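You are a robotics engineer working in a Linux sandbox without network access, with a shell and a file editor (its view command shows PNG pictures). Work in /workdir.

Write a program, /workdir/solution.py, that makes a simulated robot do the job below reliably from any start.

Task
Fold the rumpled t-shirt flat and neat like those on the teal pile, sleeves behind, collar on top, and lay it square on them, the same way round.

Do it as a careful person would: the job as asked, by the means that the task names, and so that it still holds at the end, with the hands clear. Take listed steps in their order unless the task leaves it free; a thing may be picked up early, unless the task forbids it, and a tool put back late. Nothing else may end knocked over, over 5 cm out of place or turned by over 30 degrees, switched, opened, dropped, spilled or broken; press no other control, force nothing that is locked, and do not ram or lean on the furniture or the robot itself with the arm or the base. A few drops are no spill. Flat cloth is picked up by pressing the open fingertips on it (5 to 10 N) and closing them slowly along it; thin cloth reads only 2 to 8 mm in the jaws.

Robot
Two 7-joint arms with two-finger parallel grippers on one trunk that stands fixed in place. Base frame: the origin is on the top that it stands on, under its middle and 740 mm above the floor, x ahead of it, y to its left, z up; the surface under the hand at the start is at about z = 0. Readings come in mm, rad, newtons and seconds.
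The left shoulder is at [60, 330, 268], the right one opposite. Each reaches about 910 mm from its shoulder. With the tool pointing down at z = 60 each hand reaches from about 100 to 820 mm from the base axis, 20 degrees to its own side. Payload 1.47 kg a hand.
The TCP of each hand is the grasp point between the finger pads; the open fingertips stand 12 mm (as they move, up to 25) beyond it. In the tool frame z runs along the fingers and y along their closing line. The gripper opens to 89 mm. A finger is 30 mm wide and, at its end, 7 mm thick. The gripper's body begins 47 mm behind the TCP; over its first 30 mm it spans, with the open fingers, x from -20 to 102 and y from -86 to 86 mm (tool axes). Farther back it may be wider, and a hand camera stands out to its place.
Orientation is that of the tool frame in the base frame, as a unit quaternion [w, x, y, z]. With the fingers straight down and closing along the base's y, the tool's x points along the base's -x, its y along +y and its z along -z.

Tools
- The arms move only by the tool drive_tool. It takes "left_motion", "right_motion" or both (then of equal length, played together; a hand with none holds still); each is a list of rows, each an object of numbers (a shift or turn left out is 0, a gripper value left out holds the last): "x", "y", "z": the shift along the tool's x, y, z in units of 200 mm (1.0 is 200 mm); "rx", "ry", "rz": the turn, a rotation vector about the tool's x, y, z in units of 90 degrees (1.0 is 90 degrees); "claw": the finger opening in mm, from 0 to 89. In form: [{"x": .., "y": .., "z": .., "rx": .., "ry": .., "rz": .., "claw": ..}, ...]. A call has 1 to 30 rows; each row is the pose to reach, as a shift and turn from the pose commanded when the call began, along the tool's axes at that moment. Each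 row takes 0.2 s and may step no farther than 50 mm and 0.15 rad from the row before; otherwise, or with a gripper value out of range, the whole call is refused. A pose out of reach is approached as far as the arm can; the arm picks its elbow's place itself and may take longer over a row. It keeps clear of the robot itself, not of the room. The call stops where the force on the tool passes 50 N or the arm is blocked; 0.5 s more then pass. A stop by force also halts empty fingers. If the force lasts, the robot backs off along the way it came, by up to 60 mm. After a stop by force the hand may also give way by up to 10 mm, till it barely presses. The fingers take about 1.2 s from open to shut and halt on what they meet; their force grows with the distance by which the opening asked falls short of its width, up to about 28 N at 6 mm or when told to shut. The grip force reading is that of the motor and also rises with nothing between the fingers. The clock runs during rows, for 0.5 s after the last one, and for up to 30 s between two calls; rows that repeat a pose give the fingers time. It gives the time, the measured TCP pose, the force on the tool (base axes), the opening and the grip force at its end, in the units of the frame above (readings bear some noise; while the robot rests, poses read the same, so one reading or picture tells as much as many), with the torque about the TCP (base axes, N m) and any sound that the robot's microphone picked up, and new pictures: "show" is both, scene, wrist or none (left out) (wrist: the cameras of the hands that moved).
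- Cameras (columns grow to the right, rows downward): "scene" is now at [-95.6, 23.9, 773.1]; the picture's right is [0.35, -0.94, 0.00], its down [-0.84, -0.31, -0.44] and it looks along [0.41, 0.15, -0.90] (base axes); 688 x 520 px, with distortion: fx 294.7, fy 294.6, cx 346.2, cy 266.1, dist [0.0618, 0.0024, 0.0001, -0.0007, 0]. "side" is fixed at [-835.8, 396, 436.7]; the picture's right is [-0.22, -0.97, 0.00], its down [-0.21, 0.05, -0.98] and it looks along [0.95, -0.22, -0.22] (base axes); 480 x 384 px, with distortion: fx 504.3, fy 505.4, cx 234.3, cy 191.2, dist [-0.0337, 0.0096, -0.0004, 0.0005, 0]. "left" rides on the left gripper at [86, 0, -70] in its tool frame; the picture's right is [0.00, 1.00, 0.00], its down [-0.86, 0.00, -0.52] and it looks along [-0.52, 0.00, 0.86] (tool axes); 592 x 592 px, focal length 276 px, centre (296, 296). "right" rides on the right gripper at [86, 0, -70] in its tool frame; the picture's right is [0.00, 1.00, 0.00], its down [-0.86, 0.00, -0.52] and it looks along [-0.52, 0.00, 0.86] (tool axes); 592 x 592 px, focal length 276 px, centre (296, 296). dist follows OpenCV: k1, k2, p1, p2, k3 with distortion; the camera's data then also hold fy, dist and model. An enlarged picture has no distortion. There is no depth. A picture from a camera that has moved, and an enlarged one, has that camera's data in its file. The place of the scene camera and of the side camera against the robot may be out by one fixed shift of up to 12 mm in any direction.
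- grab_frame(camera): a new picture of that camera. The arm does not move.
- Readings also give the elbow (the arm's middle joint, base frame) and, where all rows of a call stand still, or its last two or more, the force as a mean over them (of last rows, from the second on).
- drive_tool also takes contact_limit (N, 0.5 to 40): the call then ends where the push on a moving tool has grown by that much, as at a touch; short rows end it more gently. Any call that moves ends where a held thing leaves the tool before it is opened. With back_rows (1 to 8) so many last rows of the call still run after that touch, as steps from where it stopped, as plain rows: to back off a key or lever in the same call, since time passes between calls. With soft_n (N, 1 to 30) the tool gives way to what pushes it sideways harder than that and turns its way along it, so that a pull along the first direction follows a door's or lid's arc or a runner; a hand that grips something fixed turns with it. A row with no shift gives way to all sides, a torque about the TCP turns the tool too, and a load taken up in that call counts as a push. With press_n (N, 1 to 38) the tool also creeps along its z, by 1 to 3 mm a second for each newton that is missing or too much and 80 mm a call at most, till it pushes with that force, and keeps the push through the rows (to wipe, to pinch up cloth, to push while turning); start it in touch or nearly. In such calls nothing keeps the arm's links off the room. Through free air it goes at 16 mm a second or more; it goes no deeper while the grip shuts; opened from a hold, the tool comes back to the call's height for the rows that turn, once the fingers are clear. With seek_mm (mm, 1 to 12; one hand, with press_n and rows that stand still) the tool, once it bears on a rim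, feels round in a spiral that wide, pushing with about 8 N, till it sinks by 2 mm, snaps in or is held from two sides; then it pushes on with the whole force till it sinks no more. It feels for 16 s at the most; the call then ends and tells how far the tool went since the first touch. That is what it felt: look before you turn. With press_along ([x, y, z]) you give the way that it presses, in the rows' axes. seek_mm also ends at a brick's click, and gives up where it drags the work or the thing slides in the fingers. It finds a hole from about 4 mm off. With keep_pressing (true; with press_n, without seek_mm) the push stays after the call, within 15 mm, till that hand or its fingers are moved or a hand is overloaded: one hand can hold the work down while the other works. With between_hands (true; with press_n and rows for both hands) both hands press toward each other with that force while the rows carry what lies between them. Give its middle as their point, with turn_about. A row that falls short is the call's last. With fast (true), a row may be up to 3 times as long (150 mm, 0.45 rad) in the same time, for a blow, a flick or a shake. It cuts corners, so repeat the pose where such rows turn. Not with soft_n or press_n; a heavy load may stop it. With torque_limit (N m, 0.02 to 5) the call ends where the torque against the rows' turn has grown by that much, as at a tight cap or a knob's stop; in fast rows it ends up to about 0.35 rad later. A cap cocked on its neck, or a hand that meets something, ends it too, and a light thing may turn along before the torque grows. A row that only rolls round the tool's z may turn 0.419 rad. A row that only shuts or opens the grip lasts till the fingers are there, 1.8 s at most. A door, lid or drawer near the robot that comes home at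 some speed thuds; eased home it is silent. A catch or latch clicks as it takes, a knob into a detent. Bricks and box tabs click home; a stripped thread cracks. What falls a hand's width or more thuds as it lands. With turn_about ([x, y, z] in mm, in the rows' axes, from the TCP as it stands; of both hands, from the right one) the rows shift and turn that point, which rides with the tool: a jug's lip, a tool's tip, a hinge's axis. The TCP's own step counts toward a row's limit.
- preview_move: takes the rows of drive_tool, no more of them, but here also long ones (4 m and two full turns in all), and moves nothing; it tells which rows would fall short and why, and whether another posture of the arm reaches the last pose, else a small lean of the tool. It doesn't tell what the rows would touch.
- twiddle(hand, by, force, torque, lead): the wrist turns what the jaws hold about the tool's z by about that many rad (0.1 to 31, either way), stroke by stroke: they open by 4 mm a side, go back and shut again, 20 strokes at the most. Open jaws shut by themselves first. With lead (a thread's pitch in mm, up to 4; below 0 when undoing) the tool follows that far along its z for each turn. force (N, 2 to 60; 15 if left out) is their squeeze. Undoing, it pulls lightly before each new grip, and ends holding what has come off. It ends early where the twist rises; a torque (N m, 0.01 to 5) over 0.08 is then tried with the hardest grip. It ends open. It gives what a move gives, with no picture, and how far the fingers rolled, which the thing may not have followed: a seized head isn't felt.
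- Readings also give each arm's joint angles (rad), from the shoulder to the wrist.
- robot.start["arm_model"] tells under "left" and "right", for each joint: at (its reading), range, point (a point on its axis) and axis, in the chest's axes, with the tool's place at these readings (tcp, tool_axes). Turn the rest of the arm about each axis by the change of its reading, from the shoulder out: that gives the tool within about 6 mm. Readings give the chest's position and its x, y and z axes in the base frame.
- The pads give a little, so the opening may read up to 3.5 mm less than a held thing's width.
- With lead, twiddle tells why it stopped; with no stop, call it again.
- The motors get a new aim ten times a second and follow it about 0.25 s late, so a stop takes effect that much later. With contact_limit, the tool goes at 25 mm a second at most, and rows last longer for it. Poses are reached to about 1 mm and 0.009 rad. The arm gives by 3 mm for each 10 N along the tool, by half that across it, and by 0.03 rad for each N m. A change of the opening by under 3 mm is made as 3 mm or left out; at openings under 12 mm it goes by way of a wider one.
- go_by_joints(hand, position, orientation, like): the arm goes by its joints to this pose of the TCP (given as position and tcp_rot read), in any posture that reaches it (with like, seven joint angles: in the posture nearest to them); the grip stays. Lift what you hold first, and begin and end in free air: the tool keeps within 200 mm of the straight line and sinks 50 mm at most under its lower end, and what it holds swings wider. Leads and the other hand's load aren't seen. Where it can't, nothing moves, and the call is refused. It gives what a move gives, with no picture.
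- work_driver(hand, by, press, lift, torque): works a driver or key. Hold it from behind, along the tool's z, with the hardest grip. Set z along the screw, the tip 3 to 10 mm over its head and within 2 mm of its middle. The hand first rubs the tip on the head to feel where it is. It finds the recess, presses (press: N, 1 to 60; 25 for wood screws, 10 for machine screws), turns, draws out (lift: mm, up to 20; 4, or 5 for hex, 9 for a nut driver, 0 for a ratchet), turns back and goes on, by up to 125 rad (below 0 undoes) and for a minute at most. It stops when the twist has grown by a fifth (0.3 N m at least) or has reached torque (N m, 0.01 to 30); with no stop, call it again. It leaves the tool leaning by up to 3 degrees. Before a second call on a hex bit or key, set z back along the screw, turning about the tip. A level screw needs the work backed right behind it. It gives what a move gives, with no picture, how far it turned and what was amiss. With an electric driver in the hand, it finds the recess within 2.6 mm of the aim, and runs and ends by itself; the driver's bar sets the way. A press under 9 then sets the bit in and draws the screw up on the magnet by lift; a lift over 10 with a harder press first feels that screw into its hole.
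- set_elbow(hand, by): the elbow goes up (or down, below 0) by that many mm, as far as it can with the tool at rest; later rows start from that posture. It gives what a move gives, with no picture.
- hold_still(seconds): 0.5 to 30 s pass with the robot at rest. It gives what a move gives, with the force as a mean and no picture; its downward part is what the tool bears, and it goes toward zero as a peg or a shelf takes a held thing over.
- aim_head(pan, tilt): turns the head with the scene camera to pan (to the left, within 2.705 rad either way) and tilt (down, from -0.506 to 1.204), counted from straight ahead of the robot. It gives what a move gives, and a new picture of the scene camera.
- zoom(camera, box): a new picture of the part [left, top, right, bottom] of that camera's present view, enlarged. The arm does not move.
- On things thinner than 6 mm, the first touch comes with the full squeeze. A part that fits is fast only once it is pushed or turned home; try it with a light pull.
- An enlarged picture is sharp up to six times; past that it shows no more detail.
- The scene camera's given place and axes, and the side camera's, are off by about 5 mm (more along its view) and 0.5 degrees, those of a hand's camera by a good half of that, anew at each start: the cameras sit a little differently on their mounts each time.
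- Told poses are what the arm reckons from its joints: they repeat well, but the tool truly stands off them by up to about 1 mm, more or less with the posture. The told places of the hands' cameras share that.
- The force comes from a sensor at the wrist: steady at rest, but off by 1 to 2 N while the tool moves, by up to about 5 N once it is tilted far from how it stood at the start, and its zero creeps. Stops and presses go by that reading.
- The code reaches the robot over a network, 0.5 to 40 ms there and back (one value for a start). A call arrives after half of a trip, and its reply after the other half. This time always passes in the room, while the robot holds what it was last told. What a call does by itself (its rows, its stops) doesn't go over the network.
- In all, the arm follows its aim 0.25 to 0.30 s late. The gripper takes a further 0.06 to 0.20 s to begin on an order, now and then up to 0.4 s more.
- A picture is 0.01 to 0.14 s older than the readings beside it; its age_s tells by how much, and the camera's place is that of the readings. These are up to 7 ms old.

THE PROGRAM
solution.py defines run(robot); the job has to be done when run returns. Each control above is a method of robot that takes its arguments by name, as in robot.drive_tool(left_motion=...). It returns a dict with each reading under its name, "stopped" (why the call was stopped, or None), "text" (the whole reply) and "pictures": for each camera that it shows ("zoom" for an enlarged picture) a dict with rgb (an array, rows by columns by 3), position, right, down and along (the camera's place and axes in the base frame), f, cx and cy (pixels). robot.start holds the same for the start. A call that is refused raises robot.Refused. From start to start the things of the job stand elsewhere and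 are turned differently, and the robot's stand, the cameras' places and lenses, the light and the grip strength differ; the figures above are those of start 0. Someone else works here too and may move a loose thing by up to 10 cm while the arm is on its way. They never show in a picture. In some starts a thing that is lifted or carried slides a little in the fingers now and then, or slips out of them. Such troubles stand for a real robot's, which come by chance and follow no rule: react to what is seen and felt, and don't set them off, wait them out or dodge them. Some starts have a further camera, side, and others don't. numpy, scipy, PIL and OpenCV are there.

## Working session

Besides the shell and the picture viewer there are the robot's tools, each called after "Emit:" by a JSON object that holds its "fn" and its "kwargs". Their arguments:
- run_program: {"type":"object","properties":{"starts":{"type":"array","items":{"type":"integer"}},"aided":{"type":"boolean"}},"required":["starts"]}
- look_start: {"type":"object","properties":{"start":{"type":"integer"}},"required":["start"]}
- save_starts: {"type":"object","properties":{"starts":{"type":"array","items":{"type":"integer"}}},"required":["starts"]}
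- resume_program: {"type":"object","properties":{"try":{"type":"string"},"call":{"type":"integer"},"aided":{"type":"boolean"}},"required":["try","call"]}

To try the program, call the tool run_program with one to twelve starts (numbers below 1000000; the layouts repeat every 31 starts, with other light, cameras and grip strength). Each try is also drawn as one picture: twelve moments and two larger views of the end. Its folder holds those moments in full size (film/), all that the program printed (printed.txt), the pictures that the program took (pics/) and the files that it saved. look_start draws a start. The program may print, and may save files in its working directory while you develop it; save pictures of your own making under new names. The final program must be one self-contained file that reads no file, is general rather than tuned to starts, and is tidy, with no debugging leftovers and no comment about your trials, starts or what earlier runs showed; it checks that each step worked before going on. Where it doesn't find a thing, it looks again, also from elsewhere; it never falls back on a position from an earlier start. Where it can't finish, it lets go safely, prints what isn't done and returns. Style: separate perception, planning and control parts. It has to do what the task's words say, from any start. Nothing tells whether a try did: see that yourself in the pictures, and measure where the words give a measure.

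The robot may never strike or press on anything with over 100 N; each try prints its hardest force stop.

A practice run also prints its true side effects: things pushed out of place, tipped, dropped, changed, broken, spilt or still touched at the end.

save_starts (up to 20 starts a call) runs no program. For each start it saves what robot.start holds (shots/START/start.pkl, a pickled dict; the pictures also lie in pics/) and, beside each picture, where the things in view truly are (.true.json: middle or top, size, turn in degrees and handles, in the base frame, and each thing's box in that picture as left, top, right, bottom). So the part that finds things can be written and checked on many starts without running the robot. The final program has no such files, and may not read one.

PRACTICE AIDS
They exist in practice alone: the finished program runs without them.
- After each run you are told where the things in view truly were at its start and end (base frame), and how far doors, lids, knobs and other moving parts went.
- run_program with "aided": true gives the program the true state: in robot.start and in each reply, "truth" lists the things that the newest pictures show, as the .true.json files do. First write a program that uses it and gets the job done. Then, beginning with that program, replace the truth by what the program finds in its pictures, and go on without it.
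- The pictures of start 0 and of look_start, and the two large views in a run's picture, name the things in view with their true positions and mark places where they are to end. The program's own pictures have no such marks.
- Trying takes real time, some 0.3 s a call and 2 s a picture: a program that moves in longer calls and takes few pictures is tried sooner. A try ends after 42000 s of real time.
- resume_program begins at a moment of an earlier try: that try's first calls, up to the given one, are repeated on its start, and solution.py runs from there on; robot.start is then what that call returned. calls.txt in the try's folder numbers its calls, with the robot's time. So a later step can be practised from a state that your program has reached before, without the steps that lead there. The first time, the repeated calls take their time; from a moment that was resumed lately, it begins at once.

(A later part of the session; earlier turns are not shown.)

```bash
cd /workdir; cat src/d_errands.py
```

```text
# ============================================================= planning: the errands

LEVEL = (-24, 0, 24)
UPRIGHT = dict(roll=(0, 0, 0), pitch=LEVEL)
SITES_TRIED = 12
FARTHEST = 560      # for cloth that both hands are to pick up again

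# How far beyond the table's edge the lower end of the open shirt is set down, by (held at
# the shoulders, front up).  The print must stay in view; a face-down shirt is taken by that end.
OVERHANG = {(True, True): 150, (False, True): 65, (True, False): 0, (False, False): -45}

# The hand camera's place, and the middle of its view beside the fingers, in the tool's axes.
CAMERA, CLEAR_VIEW, LOOK_HEIGHT = vec(86, 0, -70), vec(-0.23, 0, 0.973), 480

# Zigzags as (offset from the pack's middle, height of the fingertips).  Cloth that is
# lowered as fast as it is moved sideways lies down where it touches, and turns where
# the hands turn.
HALVING = [(-112, 265), (-102, 228), (100, 12)]
STACKING = [(81, 380), (61, 330), (-109, 160), (-19, 92), (71, 14)]
SIDE_PINCHES = (44, -96)    # along the pack
SIDE_LINE = 90              # across it
SIDE_PATS = (-75, -10, 55)  # along the folded shirt


@dataclass
class Errand:
    """Pinch the cloth, carry it and lay it down.

    A landing is a list of stops: it starts with the cloth hanging, and its last two
    take the opened hands away.  If widest is set, the cloth is first drawn taut.  The
    collar comes to lie to the left (1) or right (-1) of the landing's heading.
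    """
    name: str
    hands: tuple
    pinch: Stop
    opening: float
    landings: callable
    widest: float = 0
    collar: int = 0
    front_up: bool = False
    landing: list = None
    plan: Plan = None

    def collar_heading(self):
        return self.landing[0].heading + 90 * self.collar

    def held_line(self):
        """Points on the table along the line at which the cloth is let go."""
        return np.linspace(*(self.landing[-3].tip(h)[:2] for h in HANDS))


def stop_at(frame, across, height, gap=0, **lean):
    return Stop(raised(frame.world((0, across)), height), frame.heading, gap, **lean)


def uncrossed(heading):
    """A heading from the right hand to the left, counted so that a turn never crosses the arms."""
    return 90 + wrap(heading - 90)


def pair_pinches(places):
    """The ways to pinch two places at once: (stop, index of the left hand's place)."""
    ways = [(uncrossed(heading_of(places[i] - places[1 - i])), i) for i in (0, 1)]
    return [(Stop(raised(places.mean(0), 0), heading, norm(places[0] - places[1]), **UPRIGHT), i)
            for heading, i in sorted(ways, key=lambda way: abs(way[0] - 90)) if abs(heading - 90) < 140]


def carries(pinch, hover):
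    """Ways from a pinch to where the cloth hangs ready.

    One hand makes a wide turn once the cloth hangs free; two may need the room in front for it.
    """
    lift = replace(hover, centre=raised(pinch.centre, min(hover.centre[2], 330)), heading=pinch.heading)
    turn, aside = hover.heading - pinch.heading, (pinch.centre + hover.centre)[1] / 4
    if not pinch.gap:
        return [[lift, replace(hover, heading=pinch.heading), hover] if abs(turn) > 90 else [lift, hover]]
    in_front = replace(hover, centre=vec(390, aside, hover.centre[2]), heading=pinch.heading + turn / 2)
    return [[lift, hover], [lift, in_front, hover]][:1 + (abs(turn) > 45)]


def zigzag(frame, sense, base, gap, path, least_roll):
    """A landing along a path that counts to the frame's left (sense 1) or right (-1)."""
    *turns, (end, low) = path
    trailing = tuple(sorted(-sense * roll for roll in (least_roll, 33, 45)))
    return [stop_at(frame, sense * across, base + height, gap, pitch=LEVEL) for across, height in turns] + [
        stop_at(frame, sense * end, base + low, gap, roll=trailing, pitch=LEVEL),
        stop_at(frame, sense * (end + 20), base + low + 55, gap, roll=trailing, pitch=LEVEL),
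        stop_at(frame, sense * end, base + 180, max(gap, 220))]


def drag(site, gap, hang, depth):
    """A landing that sets the cloth's lower edge down up to so far beyond the site, and draws the rest to it.

    What finds no room is heaped under the hands.
    """
    depth, top = min(depth, hang - 15), hang + 20
    path = [(-depth, top), (0, max(top - 1.08 * depth, 30)), (0, 25), (0, 80), (-25, 180)]
    return [stop_at(site, across, height, gap) for across, height in path]


def berth_for(pile):
    """The nearest place at which both hands reach a pile that stands too far to one side."""
    across, y = toward(pile.heading + 90), np.copysign(390, pile.origin[1])
    x = pile.origin[0] + (y - pile.origin[1]) * across[0] / across[1]
    return Frame(vec(np.clip(x, 280, 340), y), pile.heading)


class Planner:
    """Finds places on the table for each errand, and routes there that the arms can go."""

    def __init__(self, postures, table, pile):
        self.postures, self.pile, self.pack_sites = postures, pile, {}
        self.sides = [(hand, side) for hand in HANDS for side in (1, -1)
                      if self.can(self.stacking(hand, side))]
        self.berth = pile if self.sides else berth_for(pile)
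        self.open_side = -1 if pile.origin[1] > 0 else 1
        self.reserved = hull_mask(np.r_[pile_points(pile, 15), pile_points(self.berth, 15)])
        free = ~self.reserved
        feet = [(arm.shoulder, 70) for arm in postures.arms.values()] + [(ball, 50) for ball in MAST[-3:]]
        for centre, radius in feet:
            free &= norm(GRID - centre[:2]) > radius
        self.clear = depth_inside(free & (GRID[..., 0] < ROOM_X[1]))
        self.room = depth_inside(free & table & (GRID[..., 0] < FARTHEST))

    def can(self, route, hands=HANDS):
        return self.postures.plan(route, hands, self.postures.rest, self.pile)

    def sites(self, footprint, fringe, headings, forward, apart=35):
        """Frames with the footprint on the free table, the handiest first.

        The fringe may hang over the table's edge, but not lie on anything.
        """
        centres, found, tried = rectangle((140, 520), (-520, 520), 20), [], []
        for heading in headings:
            room, clear = (sample(layer, centres[:, None] + Frame(vec(0, 0), heading).world(spots)).min(1)
                           for layer, spots in ((self.room, footprint), (self.clear, fringe)))
            cost = (np.abs(centres - (forward, 0)) @ (1.3, 1) + 2 * abs(abs(heading) - 90)
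                    - 3 * np.minimum(clear, 25))
            fits = (room > 0) & (clear > 0)
            found += [(c, Frame(centre, heading)) for c, centre in zip(cost[fits], centres[fits])]
        for _, site in sorted(found, key=lambda f: f[0]):
            if all(site.heading != t.heading or norm(site.origin - t.origin) > apart for t in tried):
                tried.append(site)
                yield site

    def within_reach(self, places):
        """Whether places on the table are neither too near to a shoulder nor too far from one."""
        apart = np.array([norm(places - arm.shoulder[:2]) for arm in self.postures.arms.values()])
        return 140 < apart.min() and apart.max() < 900

    def pick(self, pinch, hands):
        """The stops down to a pinch, or None if the hands can't get there."""
        fingers = [Frame(pinch.tip(h)[:2], pinch.heading).world(rectangle((-5, 5), (-25, 25))) for h in hands]
        if pinch.centre[2] == 0 and not sample(self.clear, np.array(fingers)).all():
            return None
        above = Stop(pinch.centre + (0, 0, 170), pinch.heading, pinch.gap and max(pinch.gap, 200), (-30, 0, 30))
        stops = [above, replace(pinch, centre=pinch.centre + (0, 0, 70), roll=(-15, 0, 15)),
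                 replace(pinch, centre=pinch.centre + (0, 0, 15))]
        return stops if self.can(stops, hands) else None

    def settle(self, errand):
        """The errand with the first landing that can be planned, or None."""
        pinch, pick = errand.pinch, self.pick(errand.pinch, errand.hands)
        landings = errand.landings(max(pinch.gap, 0.9 * errand.widest)) if pick else []
        for landing in itertools.islice(landings, SITES_TRIED):
            for carry in carries(pinch, replace(landing[0], gap=pinch.gap)):
                plan = self.can(pick + carry + landing, errand.hands)
                if plan and all(self.postures.swings(end, self.postures.rest) is not None
                                for end in (plan.first, plan.last)):
                    return replace(errand, landing=landing, plan=plan)
        return None

    def resettle(self, errand, gap, joints, hang=None, front_up=False):
        """The errand planned on for the hands' true gap and the length that hangs, or None."""
        same = [replace(stop, gap=gap) for stop in errand.landing]
        site = Frame(same[-3].centre[:2], same[-3].heading)
        depth = norm(same[0].centre[:2] - site.origin)
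        overhang = OVERHANG[errand.collar > 0, front_up]
        fitted = [drag(site, gap, hang, depth + overhang * share) for share in (1, 0.7, 0.4, 0)] if hang else []
        for landing in itertools.islice(itertools.chain(fitted, [same], errand.landings(gap)), SITES_TRIED):
            plan = self.postures.plan(same[:1] + landing, errand.hands, joints, self.pile, errand.plan.flips)
            if plan:
                return replace(errand, landing=landing, plan=plan, front_up=front_up)
        return None

    def heap(self, errand, joints):
        """A plan that lifts what the hands of a failed errand hold and lowers it onto the free table, or None."""
        gap = min(errand.pinch.gap, 260)
        spot = rectangle((-90 - gap / 2, 90 + gap / 2), (-110, 110))
        sites = itertools.islice(self.sites(spot, spot, errand.landing[0].heading + vec(0, 30, -30), 280), SITES_TRIED)
        return first_of(self.postures.plan([stop_at(site, 0, height, gap) for height in (top, 60)], errand.hands,
                                           joints, self.pile, errand.plan.flips)
                        for top, site in itertools.product((540, 440), sites))

    # ------------------------------------------------------------------- landings

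    def trails(self, heading, outward, way):
        """Landings that lay cloth out in a line behind the tip by which it hangs from one hand.

        The hand turns the tip to point the way if it can; otherwise the tip trails and curls up.
        """
        line = rectangle((-225, 235), (-75, 75))
        sites = self.sites(line, np.r_[line, rectangle((-280, 280), (-40, 40))], way * vec(90, 70, 110), 320)
        sites = list(itertools.islice(sites, SITES_TRIED // 2))
        for extras, site in itertools.product(((0, 360, -360), (180, -180)), sites):
            for turn in wrap(site.heading - outward) + vec(*extras):
                if abs(turn) < (220 if extras[0] == 0 else 100):
                    yield [Stop(raised(site.world((along, 0)), height), heading + turn)
                           for along, height in ((-270, 550), (225, 25), (225, 80), (225, 180))]

    def drags(self, gap, hang, width):
        """Landings that draw the cloth toward the robot, the long and handy ones first."""
        found = []
        for depth in np.arange(hang - 15, 180, -20):
            sites = self.sites(rectangle((-gap / 2, gap / 2), (35 - depth, 10)),
                               rectangle((-width / 2, width / 2), (-depth, 35)), (90, 75, 105), 260)
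            found += [(abs(site.origin[1]) + 2 * abs(site.heading - 90) - 3 * depth, drag(site, gap, hang, depth))
                      for site in itertools.islice(sites, 5)]
        return filter(self.can, (landing for _, landing in sorted(found, key=lambda f: f[0])))

    def halvings(self, gap, collar):
        """Landings that halve the shirt where it can be stacked from, first those that allow for a skew."""
        body = rectangle((-125, 125), (-105, 105))
        whole = np.r_[rectangle((-160, 160), (-112, 112)), rectangle((-200, 200), (-50, 50))]
        sites = [site for site in self.sites(body, whole, range(0, 181, 15), 330, 25)
                 if self.within_reach(site.world(body))]
        sites = [site for k, site in enumerate(sites)
                 if sum(site.heading == other.heading for other in sites[:k]) < SITES_TRIED]
        for skews, site in itertools.product(((5, -5), (0,)), sites):
            landing, heading = zigzag(site, -collar, 0, gap, HALVING, 0), site.heading + 90 * collar
            if all(self.stackable(*site.origin, heading + skew) for skew in skews) and self.can(landing):
                yield landing

    def stackable(self, *pose):
        """Whether a pack at (x, y, heading) can be stacked."""
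        if pose not in self.pack_sites:
            self.pack_sites[pose] = self.stack(Frame(vec(*pose[:2]), pose[2])) is not None
        return self.pack_sites[pose]

    def stacking(self, collar_hand, side):
        """The landing on the pile for a pack held at its left (side 1) or right (-1)."""
        ahead = SIDE[collar_hand]
        frame = Frame(self.pile.world((np.mean(SIDE_PINCHES) + 3, 0)), uncrossed(self.pile.heading + 90 - 90 * ahead))
        return zigzag(frame, side * ahead, PILE_TOP, np.ptp(SIDE_PINCHES), STACKING, 15)

    @staticmethod
    def side_pinch(pack, collar_hand, side):
        return Stop(raised(pack.world((np.mean(SIDE_PINCHES), side * SIDE_LINE)), 0),
                    uncrossed(pack.heading + 90 - 90 * SIDE[collar_hand]), np.ptp(SIDE_PINCHES), **UPRIGHT)

    # -------------------------------------------------------------------- errands

    def draw_out(self, place, heading, way, height=0, opening=50):
        """Hang the shirt from one point and lay it out in a line, to the left (way 1) or right (-1) if it can be."""
        def errand(way, hand, turned):
            return Errand("draw out", (hand,), Stop(raised(place, height), turned, **UPRIGHT), opening,
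                          lambda _: self.trails(turned, heading, way))
        hands = sorted(HANDS, key=lambda h: SIDE[h] * (self.pile.origin[1] - 0.3 * place[1]))
        return first_of(self.settle(errand(*choice))
                        for choice in itertools.product((way, -way), hands, heading + vec(0, 45, -45, 90)))

    def take_off(self):
        """Lift the shirt off the pile by its top layer, so that it falls open."""
        return self.draw_out(self.pile.origin, self.pile.heading, self.open_side, PILE_TOP + 25, 30)

    def spread(self, ends):
        """Hold the shirt taut by its ends and lay what hangs between them out flat."""
        return first_of(self.settle(Errand("spread", HANDS, pinch, 45, lambda gap: self.drags(gap, 300, gap + 70),
                                           SLEEVE_SPAN)) for pinch, _ in pair_pinches(ends))

    def lay(self, places, by_hem):
        """Hold the shirt by its hem or its shoulders and lay it out open."""
        hang, widest, collar = (BODY_LENGTH, BODY_WIDTH, -1) if by_hem else (BODY_LENGTH - 15, SHOULDER_SPAN + 35, 1)
        return first_of(self.settle(Errand("lay", HANDS, pinch, 45, lambda gap: self.drags(gap, hang, 390),
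                                           widest, collar)) for pinch, _ in pair_pinches(places))

    def halve(self, fold):
        """Lift the open shirt by its fold line and lay it down with the lower half underneath."""
        def errand(pinch, collar):
            return Errand("halve", HANDS, pinch, 45, lambda gap: self.halvings(gap, collar), FOLD_SPAN + 25, collar)
        return first_of(self.settle(errand(pinch, 1 if left_place else -1))
                        for pinch, left_place in pair_pinches(fold.world([(0, FOLD_SPAN / 2), (0, -FOLD_SPAN / 2)])))

    def turn(self, pack):
        """Lift the halved shirt by its fold and lay it down so that it can be stacked."""
        return self.halve(Frame(pack.world((9 - PACK_LENGTH / 2, 0)), pack.heading))

    def stack(self, pack):
        """Hold the halved shirt along one side and lay it on the pile with both sides under."""
        return first_of(self.settle(Errand("stack", HANDS, self.side_pinch(pack, *way), 45,
                                           lambda _, way=way: [self.stacking(*way)])) for way in self.sides)

    def pats(self):
        """Plans that bring a hand down on each side fold of the stacked shirt, in threes: over, on, over."""
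        hands = sorted(HANDS, key=lambda h: -SIDE[h] * self.pile.origin[1])
        heights = [130, 22, 90, 90, 22, 90, 90, 22, 130]
        for across in (72, -72):
            route = [Stop(raised(self.pile.world((along, across)), PILE_TOP + height), self.pile.heading + 90,
                          roll=(-15, 0, 15), pitch=LEVEL) for along, height in zip(np.repeat(SIDE_PATS, 3), heights)]
            yield first_of(self.can(route, (hand,)) for hand in hands)

    def push(self, start, end):
        """A plan that slides the pile along one of its axes by open fingers at its foot, or None."""
        line, length = Frame(start, heading_of(end - start)), norm(end - start)
        behind = np.abs(toward(line.heading - self.pile.heading)) @ (PACK_LENGTH, PACK_WIDTH) / 2 + 6
        path = [(-50, 180), (-50, 60), (-35, 3), (length, 3), (length - 30, 12), (length - 50, 180)]
        route = [Stop(raised(line.world((along - behind, 0)), height), line.heading,
                      **(dict(roll=(-15, 0, 15), pitch=(-24, -24, 0)) if height < 100 else {}))
                 for along, height in path]
        return self.postures.plan(route, ("left" if start[1] > 0 else "right",), self.postures.rest, None)

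    def from_feet(self, place):
        return min(norm(place - arm.shoulder[:2]) for arm in self.postures.arms.values())

    def pushes(self, start, end):
        """The pushes that take the pile from one place to another; the way back goes wide of the arm's foot."""
        if start[0] - end[0] > 60:
            end = end + (0, np.copysign(max(240 - self.from_feet(end), 0), end[1]))
        ahead, aside = Frame(start, self.pile.heading).local(end)[:, None] * self.pile.axes()
        corner = max(start + ahead, start + aside, key=self.from_feet)
        return filter(None, (self.push(a, b) for a, b in ((start, corner), (corner, end)) if norm(b - a) > 10))


def first_of(candidates):
    return next((c for c in candidates if c is not None), None)


def plan_look(postures, place):
    """A hand and the joint angles of both arms for looking down on a place, or None."""
    turns = np.array(list(itertools.product(range(-180, 180, 30), range(-30, 31, 15), range(-36, 13, 12))))
    tool, found = tool_axes(*turns.T, 0), []
    sight = tool @ CLEAR_VIEW
    tcp = raised(place, 0) + sight * LOOK_HEIGHT / sight[:, 2:] - tool @ CAMERA
    slant = np.degrees(np.arccos(np.minimum(-sight[:, 2], 1)))
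    for hand, away in itertools.product(HANDS, (postures.rest, postures.aside)):
        arm, other = postures.arms[hand], postures.arms[OTHER[hand]].balls(away[OTHER[hand]][None])
        q, miss = arm.reach(tcp, tool)
        balls = arm.balls(q)
        in_view = np.maximum(260 - norm(balls[:, :HAND.start, :2] - place), 0) * (balls[:, :HAND.start, 2] < 400)
        cost = (postures.discomfort(hand, q, balls) + crowding(mutual_gaps(balls, other)[:, 0]) + (slant / 6) ** 2
                + 3 * np.abs(np.sin(np.radians(turns[:, 0]))) + np.abs(turns[:, 0]) / 60 + in_view.sum(1) / 100
                + 3 * (away is postures.aside) - SIDE[hand] * place[1] / 150 + 1e4 * (miss > 1))
        found += [(cost[k], hand, {**away, hand: q[k]}) for k in np.argsort(cost)[:3] if cost[k] < 1e3]
    return first_of((hand, joints) for _, hand, joints in sorted(found, key=lambda f: f[0])
                    if postures.swings(postures.rest, joints) is not None)
```

```bash
cd /workdir; cat src/e_control.py; cat dev/overlay.py; cat dev/x15.py
```

```text
# ========================================================================= control

HOLDING = 0.8       # least opening with cloth in the jaws
TWO_LAYERS = 5.3    # and with both layers of the halved shirt
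PUSHING = 70        # opening for sliding the pile
PATTING = 32        # and for pressing folds
STRETCH = 0.9       # newtons for each mm by which taut cloth is stretched


class Mishap(Exception):
    """A step did not go as planned; the next look decides how to go on."""


class Body:
    """Moves the robot and keeps its latest readings."""

    def __init__(self, robot, postures):
        self.robot, self.postures, self.now = robot, postures, dict(robot.start)
        self.head = np.array(robot.start["pictures"]["scene"]["position"])

    def call(self, tool, **arguments):
        try:
            reply = getattr(self.robot, tool)(**arguments)
        except self.robot.Refused as refusal:
            raise Mishap(f"{tool} was refused: {refusal}") from refusal
        self.now.update(reply)
        return reply

    def joints(self):
        return {h: np.array(self.now[h + "_joint angles"]) for h in HANDS}

    def pose(self, hand):
        turn = Rotation.from_quat(np.roll(self.now[hand + "_tcp_rot"], -1))
        return np.array(self.now[hand + "_position"]), turn.as_matrix()

    def tip(self, hand):
        tcp, tool = self.pose(hand)
        return tcp + FINGERTIP * tool[:, 2]

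    def holds(self, hand):
        return HOLDING < self.now[hand + "_opening"] < 20

    def picture(self, hand):
        return self.call("grab_frame", camera=hand)["pictures"][hand]

    def row(self, hand, pose, claw):
        tcp, tool = self.pose(hand)
        shift = tool.T @ (pose[0] - tcp) / 200
        turn = Rotation.from_matrix(tool.T @ pose[1]).as_rotvec() / (np.pi / 2)
        row = dict(zip(("x", "y", "z", "rx", "ry", "rz"), np.r_[shift, turn].tolist()))
        return row if claw is None else {**row, "claw": claw}

    def rows_through(self, goals, stride):
        starts = [{h: self.pose(h) for h in goals[0]}] + goals
        return [row for a, b in zip(starts, goals) for row in rows_between(a, b, stride)]

    def drive(self, goals, stride=47, claw=None, **options):
        """Move through the poses; returns why the robot stopped early, if it did."""
        rows = self.rows_through(goals, stride)
        motions = {h + "_motion": [self.row(h, row[h], claw) for row in rows[:30]] for h in goals[0]}
        stopped = self.call("drive_tool", **motions, **options)["stopped"]
        return stopped if stopped or len(rows) <= 30 else self.drive(rows[30:], stride, claw, **options)

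    def follow(self, goals, stride=47, claw=None):
        """Move through the poses with the elbows kept up, and make sure of arriving."""
        if all(norm(self.pose(h)[0] - tcp) < 2 and np.allclose(self.pose(h)[1], tool, atol=0.03)
               for goal in goals for h, (tcp, tool) in goal.items()):
            return
        rows = self.rows_through(goals, stride)
        while rows:
            count = self.postures.rows_till_sag(rows, self.joints())
            stopped = self.drive(rows[:count], stride, claw)
            if stopped or any(norm(self.pose(h)[0] - tcp) > 15 for h, (tcp, _) in rows[count - 1].items()):
                raise Mishap(stopped or "an arm fell short")
            for hand in goals[0]:
                if self.postures.sagged(hand, self.joints()[hand], 0.75):
                    self.call("set_elbow", hand=hand, by=150)
            rows = rows[count:]

    def shifted(self, shifts):
        return [{h: (self.pose(h)[0] + shift, self.pose(h)[1]) for h, shift in shifts.items()}]

    def grip(self, hands, openings, **options):
        self.call("drive_tool", **{h + "_motion": [{"claw": float(w)} for w in openings] for h in hands}, **options)

    def assume(self, joints):
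        """Take both empty hands to these postures."""
        swings = first_of(self.postures.swings(self.joints(), joints, gap) for gap in (SAFE_GAP - 5, 3))
        if swings is None:
            raise Mishap("the arms have no clear way")
        for hand, goal in swings:
            self.swing(hand, goal)

    def swing(self, hand, goal):
        """Go to a posture by the joints, or by rows along the same way if the robot finds none."""
        tcps, tools = self.postures.arms[hand].forward(np.linspace(self.joints()[hand], goal, 9)[1:])[:2]
        try:
            stopped = self.call("go_by_joints", hand=hand, position=tcps[-1].tolist(), like=goal.tolist(),
                                orientation=np.roll(Rotation.from_matrix(tools[-1]).as_quat(), 1).tolist())["stopped"]
        except Mishap:
            stopped = self.follow([{hand: pose} for pose in zip(tcps, tools)])
        if stopped:
            raise Mishap(stopped)

    def glance(self, point):
        """A picture from the head, turned toward a point."""
        sight = point - self.head
        return self.call("aim_head", pan=np.radians(heading_of(sight)).item(),
                         tilt=min(np.arctan2(-sight[2], norm(sight[:2])).item(), 1.2))["pictures"]["scene"]

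    def pinch(self, hands, opening, force=7):
        """Press the fingertips on the cloth and close them slowly along it."""
        self.grip(hands, [opening] * 7 + list(opening * vec(0.75, 0.5, 0.25, 0)), press_n=force)
        for _ in range(2):
            for hand in hands:
                if self.now[hand + "_opening"] > 12:
                    self.grip([hand], self.now[hand + "_opening"] * vec(0.5, 0), press_n=force)
        self.check_hold(hands)

    def take_both_layers(self, hands):
        """Pinch again, wider and harder, with each hand that has only the upper layer."""
        for opening in (56, 66):
            thin = [h for h in hands if self.now[h + "_opening"] < TWO_LAYERS]
            if thin:
                self.grip(thin, [opening])
                self.pinch(thin, opening, 10)

    def check_hold(self, hands):
        if not all(self.holds(h) for h in hands):
            raise Mishap("a hand has no cloth")

    def tauten(self, widest):
        """Move the hands apart till the cloth pulls, then ease it; returns their gap."""
        line = self.tip("left") - self.tip("right")
        if widest > norm(line):
            self.drive(self.shifted({h: SIDE[h] * unit(line) * (widest - norm(line)) / 2 for h in HANDS}),
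                       4.5, contact_limit=3)
        pull = np.mean([-SIDE[h] * unit(line) @ self.now[h + "_contact_force"] for h in HANDS])
        if pull > 1.5:
            self.follow(self.shifted({h: -SIDE[h] * unit(line) * (pull / STRETCH + 4) / 2 for h in HANDS}))
        return norm(self.tip("left") - self.tip("right"))

    def let_go(self):
        """Open the hands that are shut, low over the table if they can get there, and raise them."""
        hands = [h for h in HANDS if self.now[h + "_opening"] < 20]
        back = min(0, 360 - max([self.tip(h)[0] for h in hands], default=0))
        for height, pull in ((100, back), (100, 0), (200, 0)):
            down = self.shifted({h: vec(pull, 0, min(height - self.tip(h)[2], 0)) for h in hands})
            if any(self.holds(h) for h in hands) and self.postures.track(down, self.joints())[0]:
                self.drive(down)
                break
        if hands:
            self.grip(hands, [50])
        up = {h: vec(0, 0, 170 - self.tip(h)[2]) for h in HANDS if self.tip(h)[2] < 160}
        if up:
            self.drive(self.shifted(up))


# ========================================================================= the job

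ROUNDS = 38
LAST_REFOLDING = 20     # errands after which a shirt on the pile is left as it lies
MOST_MISSES = 7     # in a row, before the job is given up
MOST_LAYS = 4       # in a row, before the shirt is drawn out anew


class Job:
    """Looks, chooses the errand that brings the shirt nearest to done, and runs it."""

    def __init__(self, robot):
        self.postures = Postures(robot.start)
        self.body = Body(robot, self.postures)
        self.table = self.planner = self.place = self.home = None
        self.done, self.misses, self.faults, self.unchecked = [], 0, [], False

    def look(self, place):
        """A picture from above a place."""
        found = plan_look(self.postures, place[:2] + 25 * min(self.misses, 2) * toward(130 * self.misses))
        if found is None:
            raise Mishap("there is no pose to look from")
        hand, joints = found
        self.body.assume(joints)
        if self.body.now[hand + "_opening"] < 80:
            self.body.grip([hand], [89])
        return self.body.picture(hand)

    def sweep(self):
        """Pictures of the table from more and more places."""
        for place in ((340, 330), (340, -330)):
            yield self.look(place)
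        for place in ((300, 0), (260, 560), (260, -560), (450, 200), (450, -200)):
            if self.table is None or sample(self.table, place):
                yield self.look(place)

    def survey(self):
        """Find the table and the pile."""
        pictures = []
        for picture in self.sweep():
            pictures.append(picture)
            if len(pictures) > 1:
                self.table = find_table(View(pictures, 0))
                pile = first_of(find_pile([p]) for p in pictures[::-1])
                if pile and self.table is not None and self.measure_pile(pile.origin):
                    return
        raise Mishap("the pile was not found")

    def measure_pile(self, place):
        """Take the pile's place from straight above; returns whether it was found."""
        pile = find_pile([self.look(place)])
        if pile and norm(pile.origin - place) > 40:
            pile = find_pile([self.look(pile.origin)])
        if pile:
            self.planner = Planner(self.postures, self.table, pile)
        return pile is not None

    def find_shirt(self):
        """The loose shirt seen from above, or None if it is not on the table."""
        def spot(pictures):
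            if View(pictures, PILE_TOP - 5).bare(pile_points(self.planner.pile, -25)):
                self.survey()
            return Shirt.find(pictures, self.table, self.planner.pile)

        first = [] if self.place is None else [self.look(self.place)]
        for picture in itertools.chain(first, self.sweep()):
            shirt, pictures = spot([picture]), [picture]
            if shirt and norm(shirt.middle - picture["position"][:2]) > 150:
                pictures = [self.look(shirt.middle)]
                shirt = spot(pictures)
            if shirt and len(shirt.hidden()) > 0.05 * len(shirt.outline.points):
                shirt = spot(pictures + [self.look(shirt.hidden().mean(0))])
            if shirt:
                return shirt
        return None

    def just_did(self, name):
        return bool(self.done) and self.done[-1].name == name

    def lays_in_a_row(self):
        return len(list(itertools.takewhile(lambda errand: errand.name == "lay", self.done[::-1])))

    def options(self, shirt):
        """The errands that would help, best first; None for those that can't be planned."""
        last = self.done[-1] if self.done else None
        body = shirt.body(last.collar_heading()) if self.just_did("lay") and shirt.area > HALF_OPEN else None
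        hem_far = body is not None and toward(body.heading)[0] < 0
        if self.misses < 3:
            if self.just_did("halve"):
                yield self.for_pack(shirt.pack(last.collar_heading()))
            elif body:
                yield self.for_open_shirt(shirt, body, hem_far)
            elif shirt.area > HALF_OPEN and self.lays_in_a_row() < MOST_LAYS:
                yield from self.for_half_open_shirt(shirt)
        # The shoulders will show at the sleeve's end of the line, and both hands reach its inner end.
        way = -1 if last is None else self.planner.open_side * (1 if hem_far else -1)
        if self.just_did("draw out"):
            ends = np.array([shirt.inward(end, 18 + 8 * self.misses)[0] for end in shirt.ends()])
            way = -np.sign((last.landing[1].centre - last.landing[0].centre)[1])
            if norm(ends[0] - ends[1]) > 335 and self.misses < 2:
                yield self.planner.spread(ends)
        tips = shirt.tips(last and last.held_line(), way)
        for k in range(len(tips)):
            yield self.planner.draw_out(*shirt.inward(tips[(k + self.misses) % len(tips)], 18), way)

    def for_half_open_shirt(self, shirt):
        """Lay it out by its shoulders or hem; a hem that is out of reach is drawn out by its corner."""
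        shoulders, hem = shirt.shoulders(), shirt.hem()
        if shoulders is not None:
            yield self.planner.lay(shoulders, False)
        elif hem is not None:
            yield self.planner.lay(hem, True)
            yield self.planner.draw_out(*shirt.inward(shirt.outline.nearest(hem[0]), 18), self.planner.open_side)

    def for_open_shirt(self, shirt, body, hem_far):
        """Halve it if it lies flat and front up; if it lies face down, turn it over by its far end."""
        fold = shirt.fold_line(body)
        if fold:
            return self.planner.halve(fold)
        if self.done[-1].front_up or self.lays_in_a_row() >= MOST_LAYS:
            return None
        places = shirt.end_places(body, *((-1, HEM_SPAN) if hem_far else (1, SHOULDER_SPAN)))
        return None if places is None else self.planner.lay(places, hem_far)

    def for_pack(self, pack):
        """Stack it, or move it to where it can be stacked from."""
        if pack and self.measure_pile(self.planner.pile.origin):
            return self.planner.stack(pack) or self.planner.turn(pack)
        return None

    def adjust(self, errand):
        """Draw the hanging shirt taut, and fit the landing to how it hangs."""
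        body, hang = self.body, ()
        gap = body.tauten(errand.widest)
        body.check_hold(HANDS)
        if errand.name == "lay":
            left, right = body.tip("left"), body.tip("right")
            hang = hanging(body.glance((left + right) / 2 - (0, 0, 200)), left, right)
        fitted = first_of(self.planner.resettle(errand, gap - slack, body.joints(), *hang) for slack in (0, 12))
        if fitted is None and gap < errand.landing[0].gap - 8:
            raise Mishap("there is no way to lay the shirt down")
        return fitted or errand

    def carry_out(self, errand, shirt):
        """Run an errand; if it fails with the shirt in the air, set that down on the table."""
        try:
            self.pick_up(errand, shirt)
            self.lay_down(self.adjust(errand) if errand.widest else errand)
        except Mishap:
            if any(self.body.holds(h) and self.body.tip(h)[2] > 120 for h in errand.hands):
                plan = self.planner.heap(errand, self.body.joints())
                if plan:
                    self.body.follow(sum(plan.legs, []), 40)
            raise

    def pick_up(self, errand, shirt):
        body, hands = self.body, errand.hands
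        above, near, down, *carry = errand.plan.legs[:-len(errand.landing)]
        body.assume(errand.plan.first)
        if shirt and View([body.picture(h) for h in hands], 4).bare(shirt.core):
            raise Mishap("the shirt has been moved")
        body.follow(above + near + down, 40, errand.opening)
        body.pinch(hands, errand.opening)
        if errand.name == "stack":
            body.take_both_layers(hands)
        body.follow(sum(carry, []))
        if errand.name == "draw out":
            body.call("hold_still", seconds=1)
        body.check_hold(hands)

    def lay_down(self, errand):
        body, hands = self.body, errand.hands
        self.place = (errand.landing[0].centre + errand.landing[-3].centre)[:2] / 2
        *lay, withdraw, rise = errand.plan.legs[-len(errand.landing):]
        for leg in lay:
            body.follow(leg, 28 if errand.name in ("halve", "stack") else 40)
            body.check_hold(hands)
        body.grip(hands, [28 if errand.name == "stack" else 40])
        self.done.append(errand)
        self.unchecked = errand.name == "stack"
        body.follow(withdraw + rise, 30)
        if errand.name == "stack":
            self.pat()

    def slide_pile(self, start, end):
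        for plan in self.planner.pushes(start, end):
            self.body.assume(plan.first)
            self.body.follow(sum(plan.legs, []), 20, PUSHING)

    def fetch_pile(self):
        """Slide the pile to where both hands reach it; it will go back a little clearer of the arm's foot."""
        pile, berth = self.planner.pile, self.planner.berth
        if self.home is None:
            self.home = pile.origin + (0, np.copysign(12, pile.origin[1]))
        self.slide_pile(pile.origin, berth.origin)
        if not self.measure_pile(berth.origin):
            self.survey()

    def restore_pile(self):
        """Slide the pile back if it was fetched; returns whether it is in its place."""
        if self.home is None:
            return True
        between = (self.home + self.planner.pile.origin) / 2
        cells = Stack(self.look(between), between).cells
        if cells is None:
            raise Mishap("the pile is not to be seen")
        if norm(cells.mean(0) - self.home) < 22:
            return True
        self.slide_pile(cells.mean(0), self.home)
        return False

    def pat(self):
        """Press the side folds of the stacked shirt flat."""
        for plan in filter(None, self.planner.pats()):
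            self.body.assume(plan.first)
            for k in range(1, len(plan.legs), 3):
                self.body.follow(sum(plan.legs[max(k - 2, 0):k + 1], []), 30, PATTING)
                self.body.grip(plan.flips, [PATTING] * 5, press_n=4)
            self.body.follow(plan.legs[-1], 30)

    def inspect(self):
        """Look at the shirt on the pile; returns whether it is to stay as it lies."""
        pile = self.planner.pile
        self.faults, self.unchecked = Stack(self.look(pile.origin), pile.origin).faults(pile), False
        if self.faults and len(self.done) <= LAST_REFOLDING:
            print("The shirt has to be folded again:", " and ".join(self.faults))
            return False
        return True

    def advance(self):
        """Take the next step; returns whether the folding is over."""
        if self.planner is None:
            self.survey()
        if self.unchecked:
            return self.inspect()
        shirt = None if self.just_did("stack") and not self.misses else self.find_shirt()
        if shirt and not self.planner.sides and not self.planner.reserved[shirt.region].any():
            self.fetch_pile()
            return False
        errand = first_of(self.options(shirt)) if shirt else self.planner.take_off()
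        if errand is None:
            raise Mishap("no way was found to take hold of the shirt")
        self.carry_out(errand, shirt)
        self.misses = 0
        return False

    def persist(self, step, tries):
        """Repeat a step till it reports success; returns whether it did."""
        self.misses = 0
        for _ in range(tries):
            try:
                if step():
                    return True
            except Mishap as mishap:
                print("A step went wrong:", mishap)
                self.misses += 1
                with contextlib.suppress(Mishap):
                    self.body.let_go()
                if self.misses == MOST_MISSES:
                    break
        return False


def run(robot):
    job = Job(robot)
    if not job.persist(job.advance, ROUNDS):
        print("Not done: the shirt does not lie folded on the pile.")
    elif job.faults:
        print("Not done: the shirt is not neat;", " and ".join(job.faults))
    else:
        print("The shirt lies folded on the pile.")
    if not job.persist(job.restore_pile, 6):
        print("Not done: the pile is not back in its place.")



# ---- development overlay
import os, pickle, time
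DEV = dict(t0=time.time(), n=0, truth=None, hook=None, calls=0, legs=0)
try:
    START = int(os.path.basename(os.getcwd()).split('start')[1].split('_')[0])
except Exception:
    START = -1
_print = print
def print(*a):
    head = f"[{DEV.get('t', 0):.0f}s/{time.time() - DEV['t0']:.0f}/#{DEV['calls']}]"
    if START >= 0:
        with open('log.txt', 'a') as f: _print(head, *a, file=f)
    else: _print(head, *a, flush=True)
def keep(tag, pic, **more):
    DEV['n'] += 1
    if START >= 0 or DEV.get('dir'):
        name = f"{DEV.get('dir', '.')}/{DEV['n']:03d}_{tag.replace(' ', '')}"
        cv2.imwrite(name + '.png', pic['rgb'][..., ::-1])
        pickle.dump(dict(pic={k: v for k, v in pic.items() if k != 'rgb'}, truth=DEV['truth'], **more), open(name + '.pkl', 'wb'))
_call = Body.call
def call(self, tool, **k):
    DEV['calls'] += 1
    r = _call(self, tool, **k); DEV['t'] = r.get('t', DEV.get('t', 0))
    if r.get('truth'): DEV['truth'] = r['truth']
    if r.get('stopped'): print('   stopped:', r['stopped'])
    for line in r.get('text', '').split('\n'):
        if tool != 'set_elbow' and any(w in line for w in ('reach', 'sound', 'slid', 'thud')): print('   !', line[:200])
    return r
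Body.call = call
def state(b, tag):
    print('  ', tag, *[f"{h[0]}: {b.tip(h).round()} z={b.pose(h)[1][:, 2].round(2)} o={b.now[h + '_opening']} F={b.now[h + '_contact_force']}" for h in HANDS])
def true_shirt():
    return next((t for t in DEV['truth'] or [] if t['name'] == 'teal t-shirt'), None)
def scene(job, tag, at):
    b = job.body
    if DEV['hook']: return DEV['hook'](tag)
    d = np.array(at, float) - (-100, 0, 780); pan, tilt = np.arctan2(d[1], d[0] + 60), min(1.2, np.arctan2(-d[2], norm(d[:2])))
    if abs(pan - b.now['head pan, tilt'][0]) + abs(tilt - b.now['head pan, tilt'][1]) > 0.35: b.call('aim_head', pan=float(pan), tilt=float(tilt))
    keep(tag + '_scene', b.call('zoom', camera='scene', box=[140, 105, 548, 415])['pictures']['zoom'])
_look = Job.look
def look(self, place):
    p = _look(self, place); pile = self.planner and self.planner.pile; e = self.done[-1] if self.done else None
    keep('look', p, pile=pile and (pile.origin, pile.heading), last=e.name if e else 'start', heading=e and e.landing[0].heading + 90 * e.collar); return p
Job.look = look
_mp = Job.measure_pile
def measure_pile(self, place):
    r = _mp(self, place)
    print('pile', r and (self.planner.pile.origin.round(1), round(self.planner.pile.heading, 1), self.planner.sides), [(t['centre'], t['yaw'] + 90) for t in DEV['truth'] or [] if t['name'].startswith('folded')])
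    return r
Job.measure_pile = measure_pile
def brief(x):
    return (x.origin.round().tolist(), round(float(x.heading))) if isinstance(x, Frame) else (None if x is None else np.round(x).tolist())
def logged(name):
    f = getattr(Shirt, name)
    def g(self, *a):
        r = f(self, *a); print('     ', name, brief(r)); return r
    setattr(Shirt, name, g)
for _n in ('shoulders', 'hem', 'body', 'fold_line', 'end_places', 'pack', 'print_in'): logged(_n)
_options = Job.options
def options(self, shirt):
    if shirt:
        e = shirt.ends(); t = true_shirt()
        print(f"shirt (picture {DEV['n']}) at {shirt.middle.round()} area {len(shirt.cells) * 4 / 100:.0f} seen {shirt.outline.seen.mean():.2f} len {norm(e[0] - e[1]):.0f}")
        if START >= 0:
            with open('states.txt', 'a') as f: f.write(f"{DEV['n']}\n")
        if t: print('      truth', {k: t[k] for k in ('own_corners', 'neck', 'top_z')})
    for e in _options(self, shirt):
        if e is None: print('   an option has no plan')
        yield e
Job.options = options
_co = Job.carry_out
def carry_out(self, e, shirt):
    print('ERRAND', e.name, e.collar, e.hands, 'pinch', e.pinch.centre.round(), round(e.pinch.heading), round(e.pinch.gap), 'landing', e.landing[0].centre.round(), e.landing[-3].centre.round(), round(e.landing[0].heading), e.plan.flips)
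    DEV.update(job=self, errand=e, legs=0)
    _co(self, e, shirt)
Job.carry_out = carry_out
_pinch = Body.pinch
def pinch(self, hands, opening, force=7):
    try: _pinch(self, hands, opening, force)
    finally:
        state(self, 'pinched'); DEV['legs'] = 1
        if DEV['hook']: DEV['hook']('pinched')
        elif DEV['errand'].name in ('stack',):
            for h in hands: keep('pinched_' + h, self.picture(h))
Body.pinch = pinch
_ch = Body.check_hold
def check_hold(self, hands):
    if DEV['legs']:
        DEV['legs'] += 1; e = DEV['errand']; state(self, 'held')
        if DEV['hook'] or e.name == 'stack' or (e.name == 'halve' and DEV['legs'] in (3, 6)):
            scene(DEV['job'], e.name, raised(e.landing[0].centre, 170))
            if e.name == 'stack' and not DEV['hook']: keep('held', self.picture(hands[0]))
    _ch(self, hands)
Body.check_hold = check_hold
_sf = Stack.faults
def faults(self, pile):
    r = _sf(self, pile); t = true_shirt(); print('STACKED', r, t)
    if self.cells is not None: print('   seen extent', pile.local(self.cells).min(0).round(), pile.local(self.cells).max(0).round(), 'prints', [pile.local(c.mean(0)).round() for c in self.view.prints()])
    if t: print('   local corners', pile.local(np.array(t.get('corners', [[0, 0]]))).round().tolist(), 'neck', pile.local(np.array(t['neck'])).round(), 'own', pile.local(np.array(t['own_corners'])).round().tolist())
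    scene(DEV['job'], 'final', raised(pile.origin, 50))
    if not DEV['hook']:
        b = DEV['job'].body
        for h in HANDS: keep('final_' + h, b.picture(h))
    return r
Stack.faults = faults
_hanging = hanging
def hanging(picture, left, right):
    r = _hanging(picture, left, right); print('      hanging', r); keep('hang', picture, left=left, right=right); return r
_adj = Job.adjust
def adjust(self, e):
    e = _adj(self, e); print('      fitted', e.landing[0].centre.round(), e.landing[-3].centre.round(), round(e.landing[0].heading), round(e.landing[0].gap)); return e
Job.adjust = adjust
_slide = Job.slide_pile
def slide_pile(self, a, b):
    print('SLIDE', a.round(), b.round()); _slide(self, a, b); state(self.body, 'slid')
Job.slide_pile = slide_pile


# ---- experiment 15
ROUNDS = 14
_pack = Shirt.pack
def pack(self, heading):
    r = _pack(self, heading); fold = straight_line(self.outline.facing(heading + 180), 120)
    if fold is None: print('      no fold edge'); return r
    frame = Frame(fold.origin, heading + wrap(2 * (fold.heading - 90 - heading)) / 2)
    middle, cells = self.print_in(frame), frame.local(self.cells)
    if middle is None: return r
    length = cells[np.abs(cells[:, 1] - middle[1]) < 70, 0].max()
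    pack = Frame(frame.world((length / 2, middle[1])), frame.heading); t = true_shirt()
    print(f'      PACK {brief(pack)} length {length:.0f} print {middle[0]:.0f}', t and ('neck', brief(pack.local(np.array(t['neck']))), 'own', brief(pack.local(np.array(t['own_corners'])))))
    return r
Shirt.pack = pack
```

```bash
cd /workdir; cat dev/hangs.py; cat dev/cover.py; cat dev/why9.py; cat dev/plan1.py; cat dev/sub.py
```

```text
import sys; sys.path.insert(0,'/workdir/dev'); from looks import *
ims=[];lab=[]
for run in sys.argv[1:]:
  for f in sorted(glob.glob(f'/workdir/runs/{run}*/*_hang.png')):
    d=load(f); l,r=d['left'],d['right']; u=unit(r-l); m=(l+r)/2
    a,dn=np.meshgrid(np.arange(-220,220,2.),np.arange(-20,460,2.))
    im=cv2.remap(d['pic']['rgb'][...,::-1],pixels(d['pic'],m+a[...,None]*u-dn[...,None]*vec(0,0,1)).astype(np.float32),None,cv2.INTER_LINEAR)
    g=norm(r-l); cv2.rectangle(im,(int(110-0.2*g),25),(int(110+0.2*g),172),(0,0,255),1)
    across, down = np.meshgrid(np.linspace(0.1, 0.9, 50), np.arange(30, BODY_LENGTH + 15, 4))
    cloth, _, ink = colours_at(d['pic'], l + across[..., None] * (r - l) - down[..., None] * vec(0, 0, 1))
    ims.append(im); lab.append(f"{f.split('start')[1][:7]} {int(hanging(d['pic'],l,r)[1])} {cloth[down<325].mean():.2f} {ink.sum()}")
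cv2.imwrite('/workdir/view/a.png',mont(ims,9,220,lab))
import sys; sys.path.insert(0,'/workdir/dev'); from plan1 import *
def mid(e): return Frame((e.landing[0].centre[:2]*100+e.landing[-3].centre[:2]*112)/212,e.landing[0].heading+90*e.collar)
def show(e): return e and f"{mid(e).origin.round()} {e.landing[0].heading:.0f} "+''.join(str(int(P.stackable(*mid(e).origin,mid(e).heading+k))) for k in (-5,5))
for L in (range(int(sys.argv[1]),31,2) if len(sys.argv)==2 else map(int,sys.argv[2:])):
    P=planner(L); out=[]
    if not P.sides: print(L,'no sides'); continue
    t=time.time(); l=next(P.drags(275,412,390),None); site=Frame(l[2].centre[:2],l[2].heading); depth=norm(l[0].centre[:2]-site.origin)
    out.append(f"drag {site.origin.round()} {site.heading} d{depth:.0f} {time.time()-t:.0f}s")
    for c in(-1,1):
        t=time.time(); fold=Frame(site.world((0,-165 if c<0 else -190)),site.heading+90*c)
        e=P.halve(fold); out.append(f"{show(e)} {time.time()-t:.0f}s")
    out.append('pats '+str([p and p.flips for p in P.pats()]))
    print(L,EDGE[L],P.pile.origin.round(),round(P.pile.heading),' | '.join(out),flush=True)
import sys; sys.path.insert(0,'/workdir/dev'); from plan1 import *
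cases=[(0,(238.1,-50.3,6.3),(335,305,179)),(8,(228.8,77.8,156),(383,-263,-2)),(0,(238.8,-55.8,6.3),(321,282,180))]
Ps=[Planner(PS,(GRID[...,0]<EDGE[L])&(abs(GRID[...,1]-YMID[L])<600),Frame(vec(*p[:2]),p[2])) for L,p,_ in cases]
_track=Postures.track
def track(self,poses,joints):
    r=_track(self,poses,joints)
    if len(poses)>8:
        k=min(r[0],len(poses)-1); why=''
        if r[0]<len(poses):
            now={h:poses[k-1][h] for h in poses[0]}; j=r[1]
            for row in rows_between(now,poses[k]):
                j2=self.step(row,j)
                if j2 is None: why+=' miss '+str({h:np.round(j[h],1).tolist() for h in j}); break
                j=j2; b=[self.arms[h].balls(j[h][None]) for h in HANDS]
                why+=f' [{own_gap(b[0])[0]:.0f} {own_gap(b[1])[0]:.0f} {mutual_gaps(*b)[0,0]:.0f}]'
        print('      track',r[0],len(poses), [np.round(p[0]).tolist() for p in poses[k].values()],why)
    return r
Postures.track=track
_sw=Postures.swings
def swings(self,*a):
    r=_sw(self,*a); print('      swings',r is not None); return r
Postures.swings=swings
_settle=Planner.settle
def settle(self,e):
    print('   settle',e.pinch.centre.round(),round(e.pinch.heading),'->',round(e.landings(0)[0][0].heading),'pick',bool(self.pick(e.pinch,HANDS))); return _settle(self,e)
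Planner.settle=settle
for P,(L,_,k) in zip(Ps,cases):
    print(L,k); print(P.stack(Frame(vec(*k[:2]),k[2])) is not None)
import sys,pickle,time,os; os.environ['OMP_NUM_THREADS']='1'; sys.path[:0]=['/workdir/dev','/workdir/sim']
import glob; exec(''.join(open(f).read() for f in sorted(glob.glob('/workdir/src/*.py'))))
from feas import pile as truepile
from mock import EDGE,YMID
st=pickle.load(open('/workdir/shots/0/start.pkl','rb')); PS=Postures(st)
PILE=[None]
def planner(L,berth=True):
    c,yaw=truepile(L); table=(GRID[...,0]<EDGE[L])&(abs(GRID[...,1]-YMID[L])<600)
    if L==20: c=vec(98,513)
    P=Planner(PS,table,Frame(c[:2],wrap(yaw+90)))
    if berth and not P.sides:
        out=list(P.pushes(P.pile.origin,P.berth.origin)); Q=Planner(PS,table,P.berth); back=list(Q.pushes(Q.pile.origin,P.pile.origin))
        print(L,'pushes',[p and (p.flips,PS.swings(p.first,PS.rest) is not None,PS.swings(p.last,PS.rest) is not None) for p in out+back],Q.sides); P=Q
    PILE[0]=P.pile
    return P
def sub(f, pairs):
    s=open(f).read()
    for a,b in pairs:
        assert s.count(a)==1,(f,a,s.count(a))
        s=s.replace(a,b)
    open(f,'w').write(s)
```

```bash
cd /workdir; time python dev/hangs.py 016 017 018
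```

```text
real	0m28.207s
user	0m26.305s
sys	0m1.965s
```

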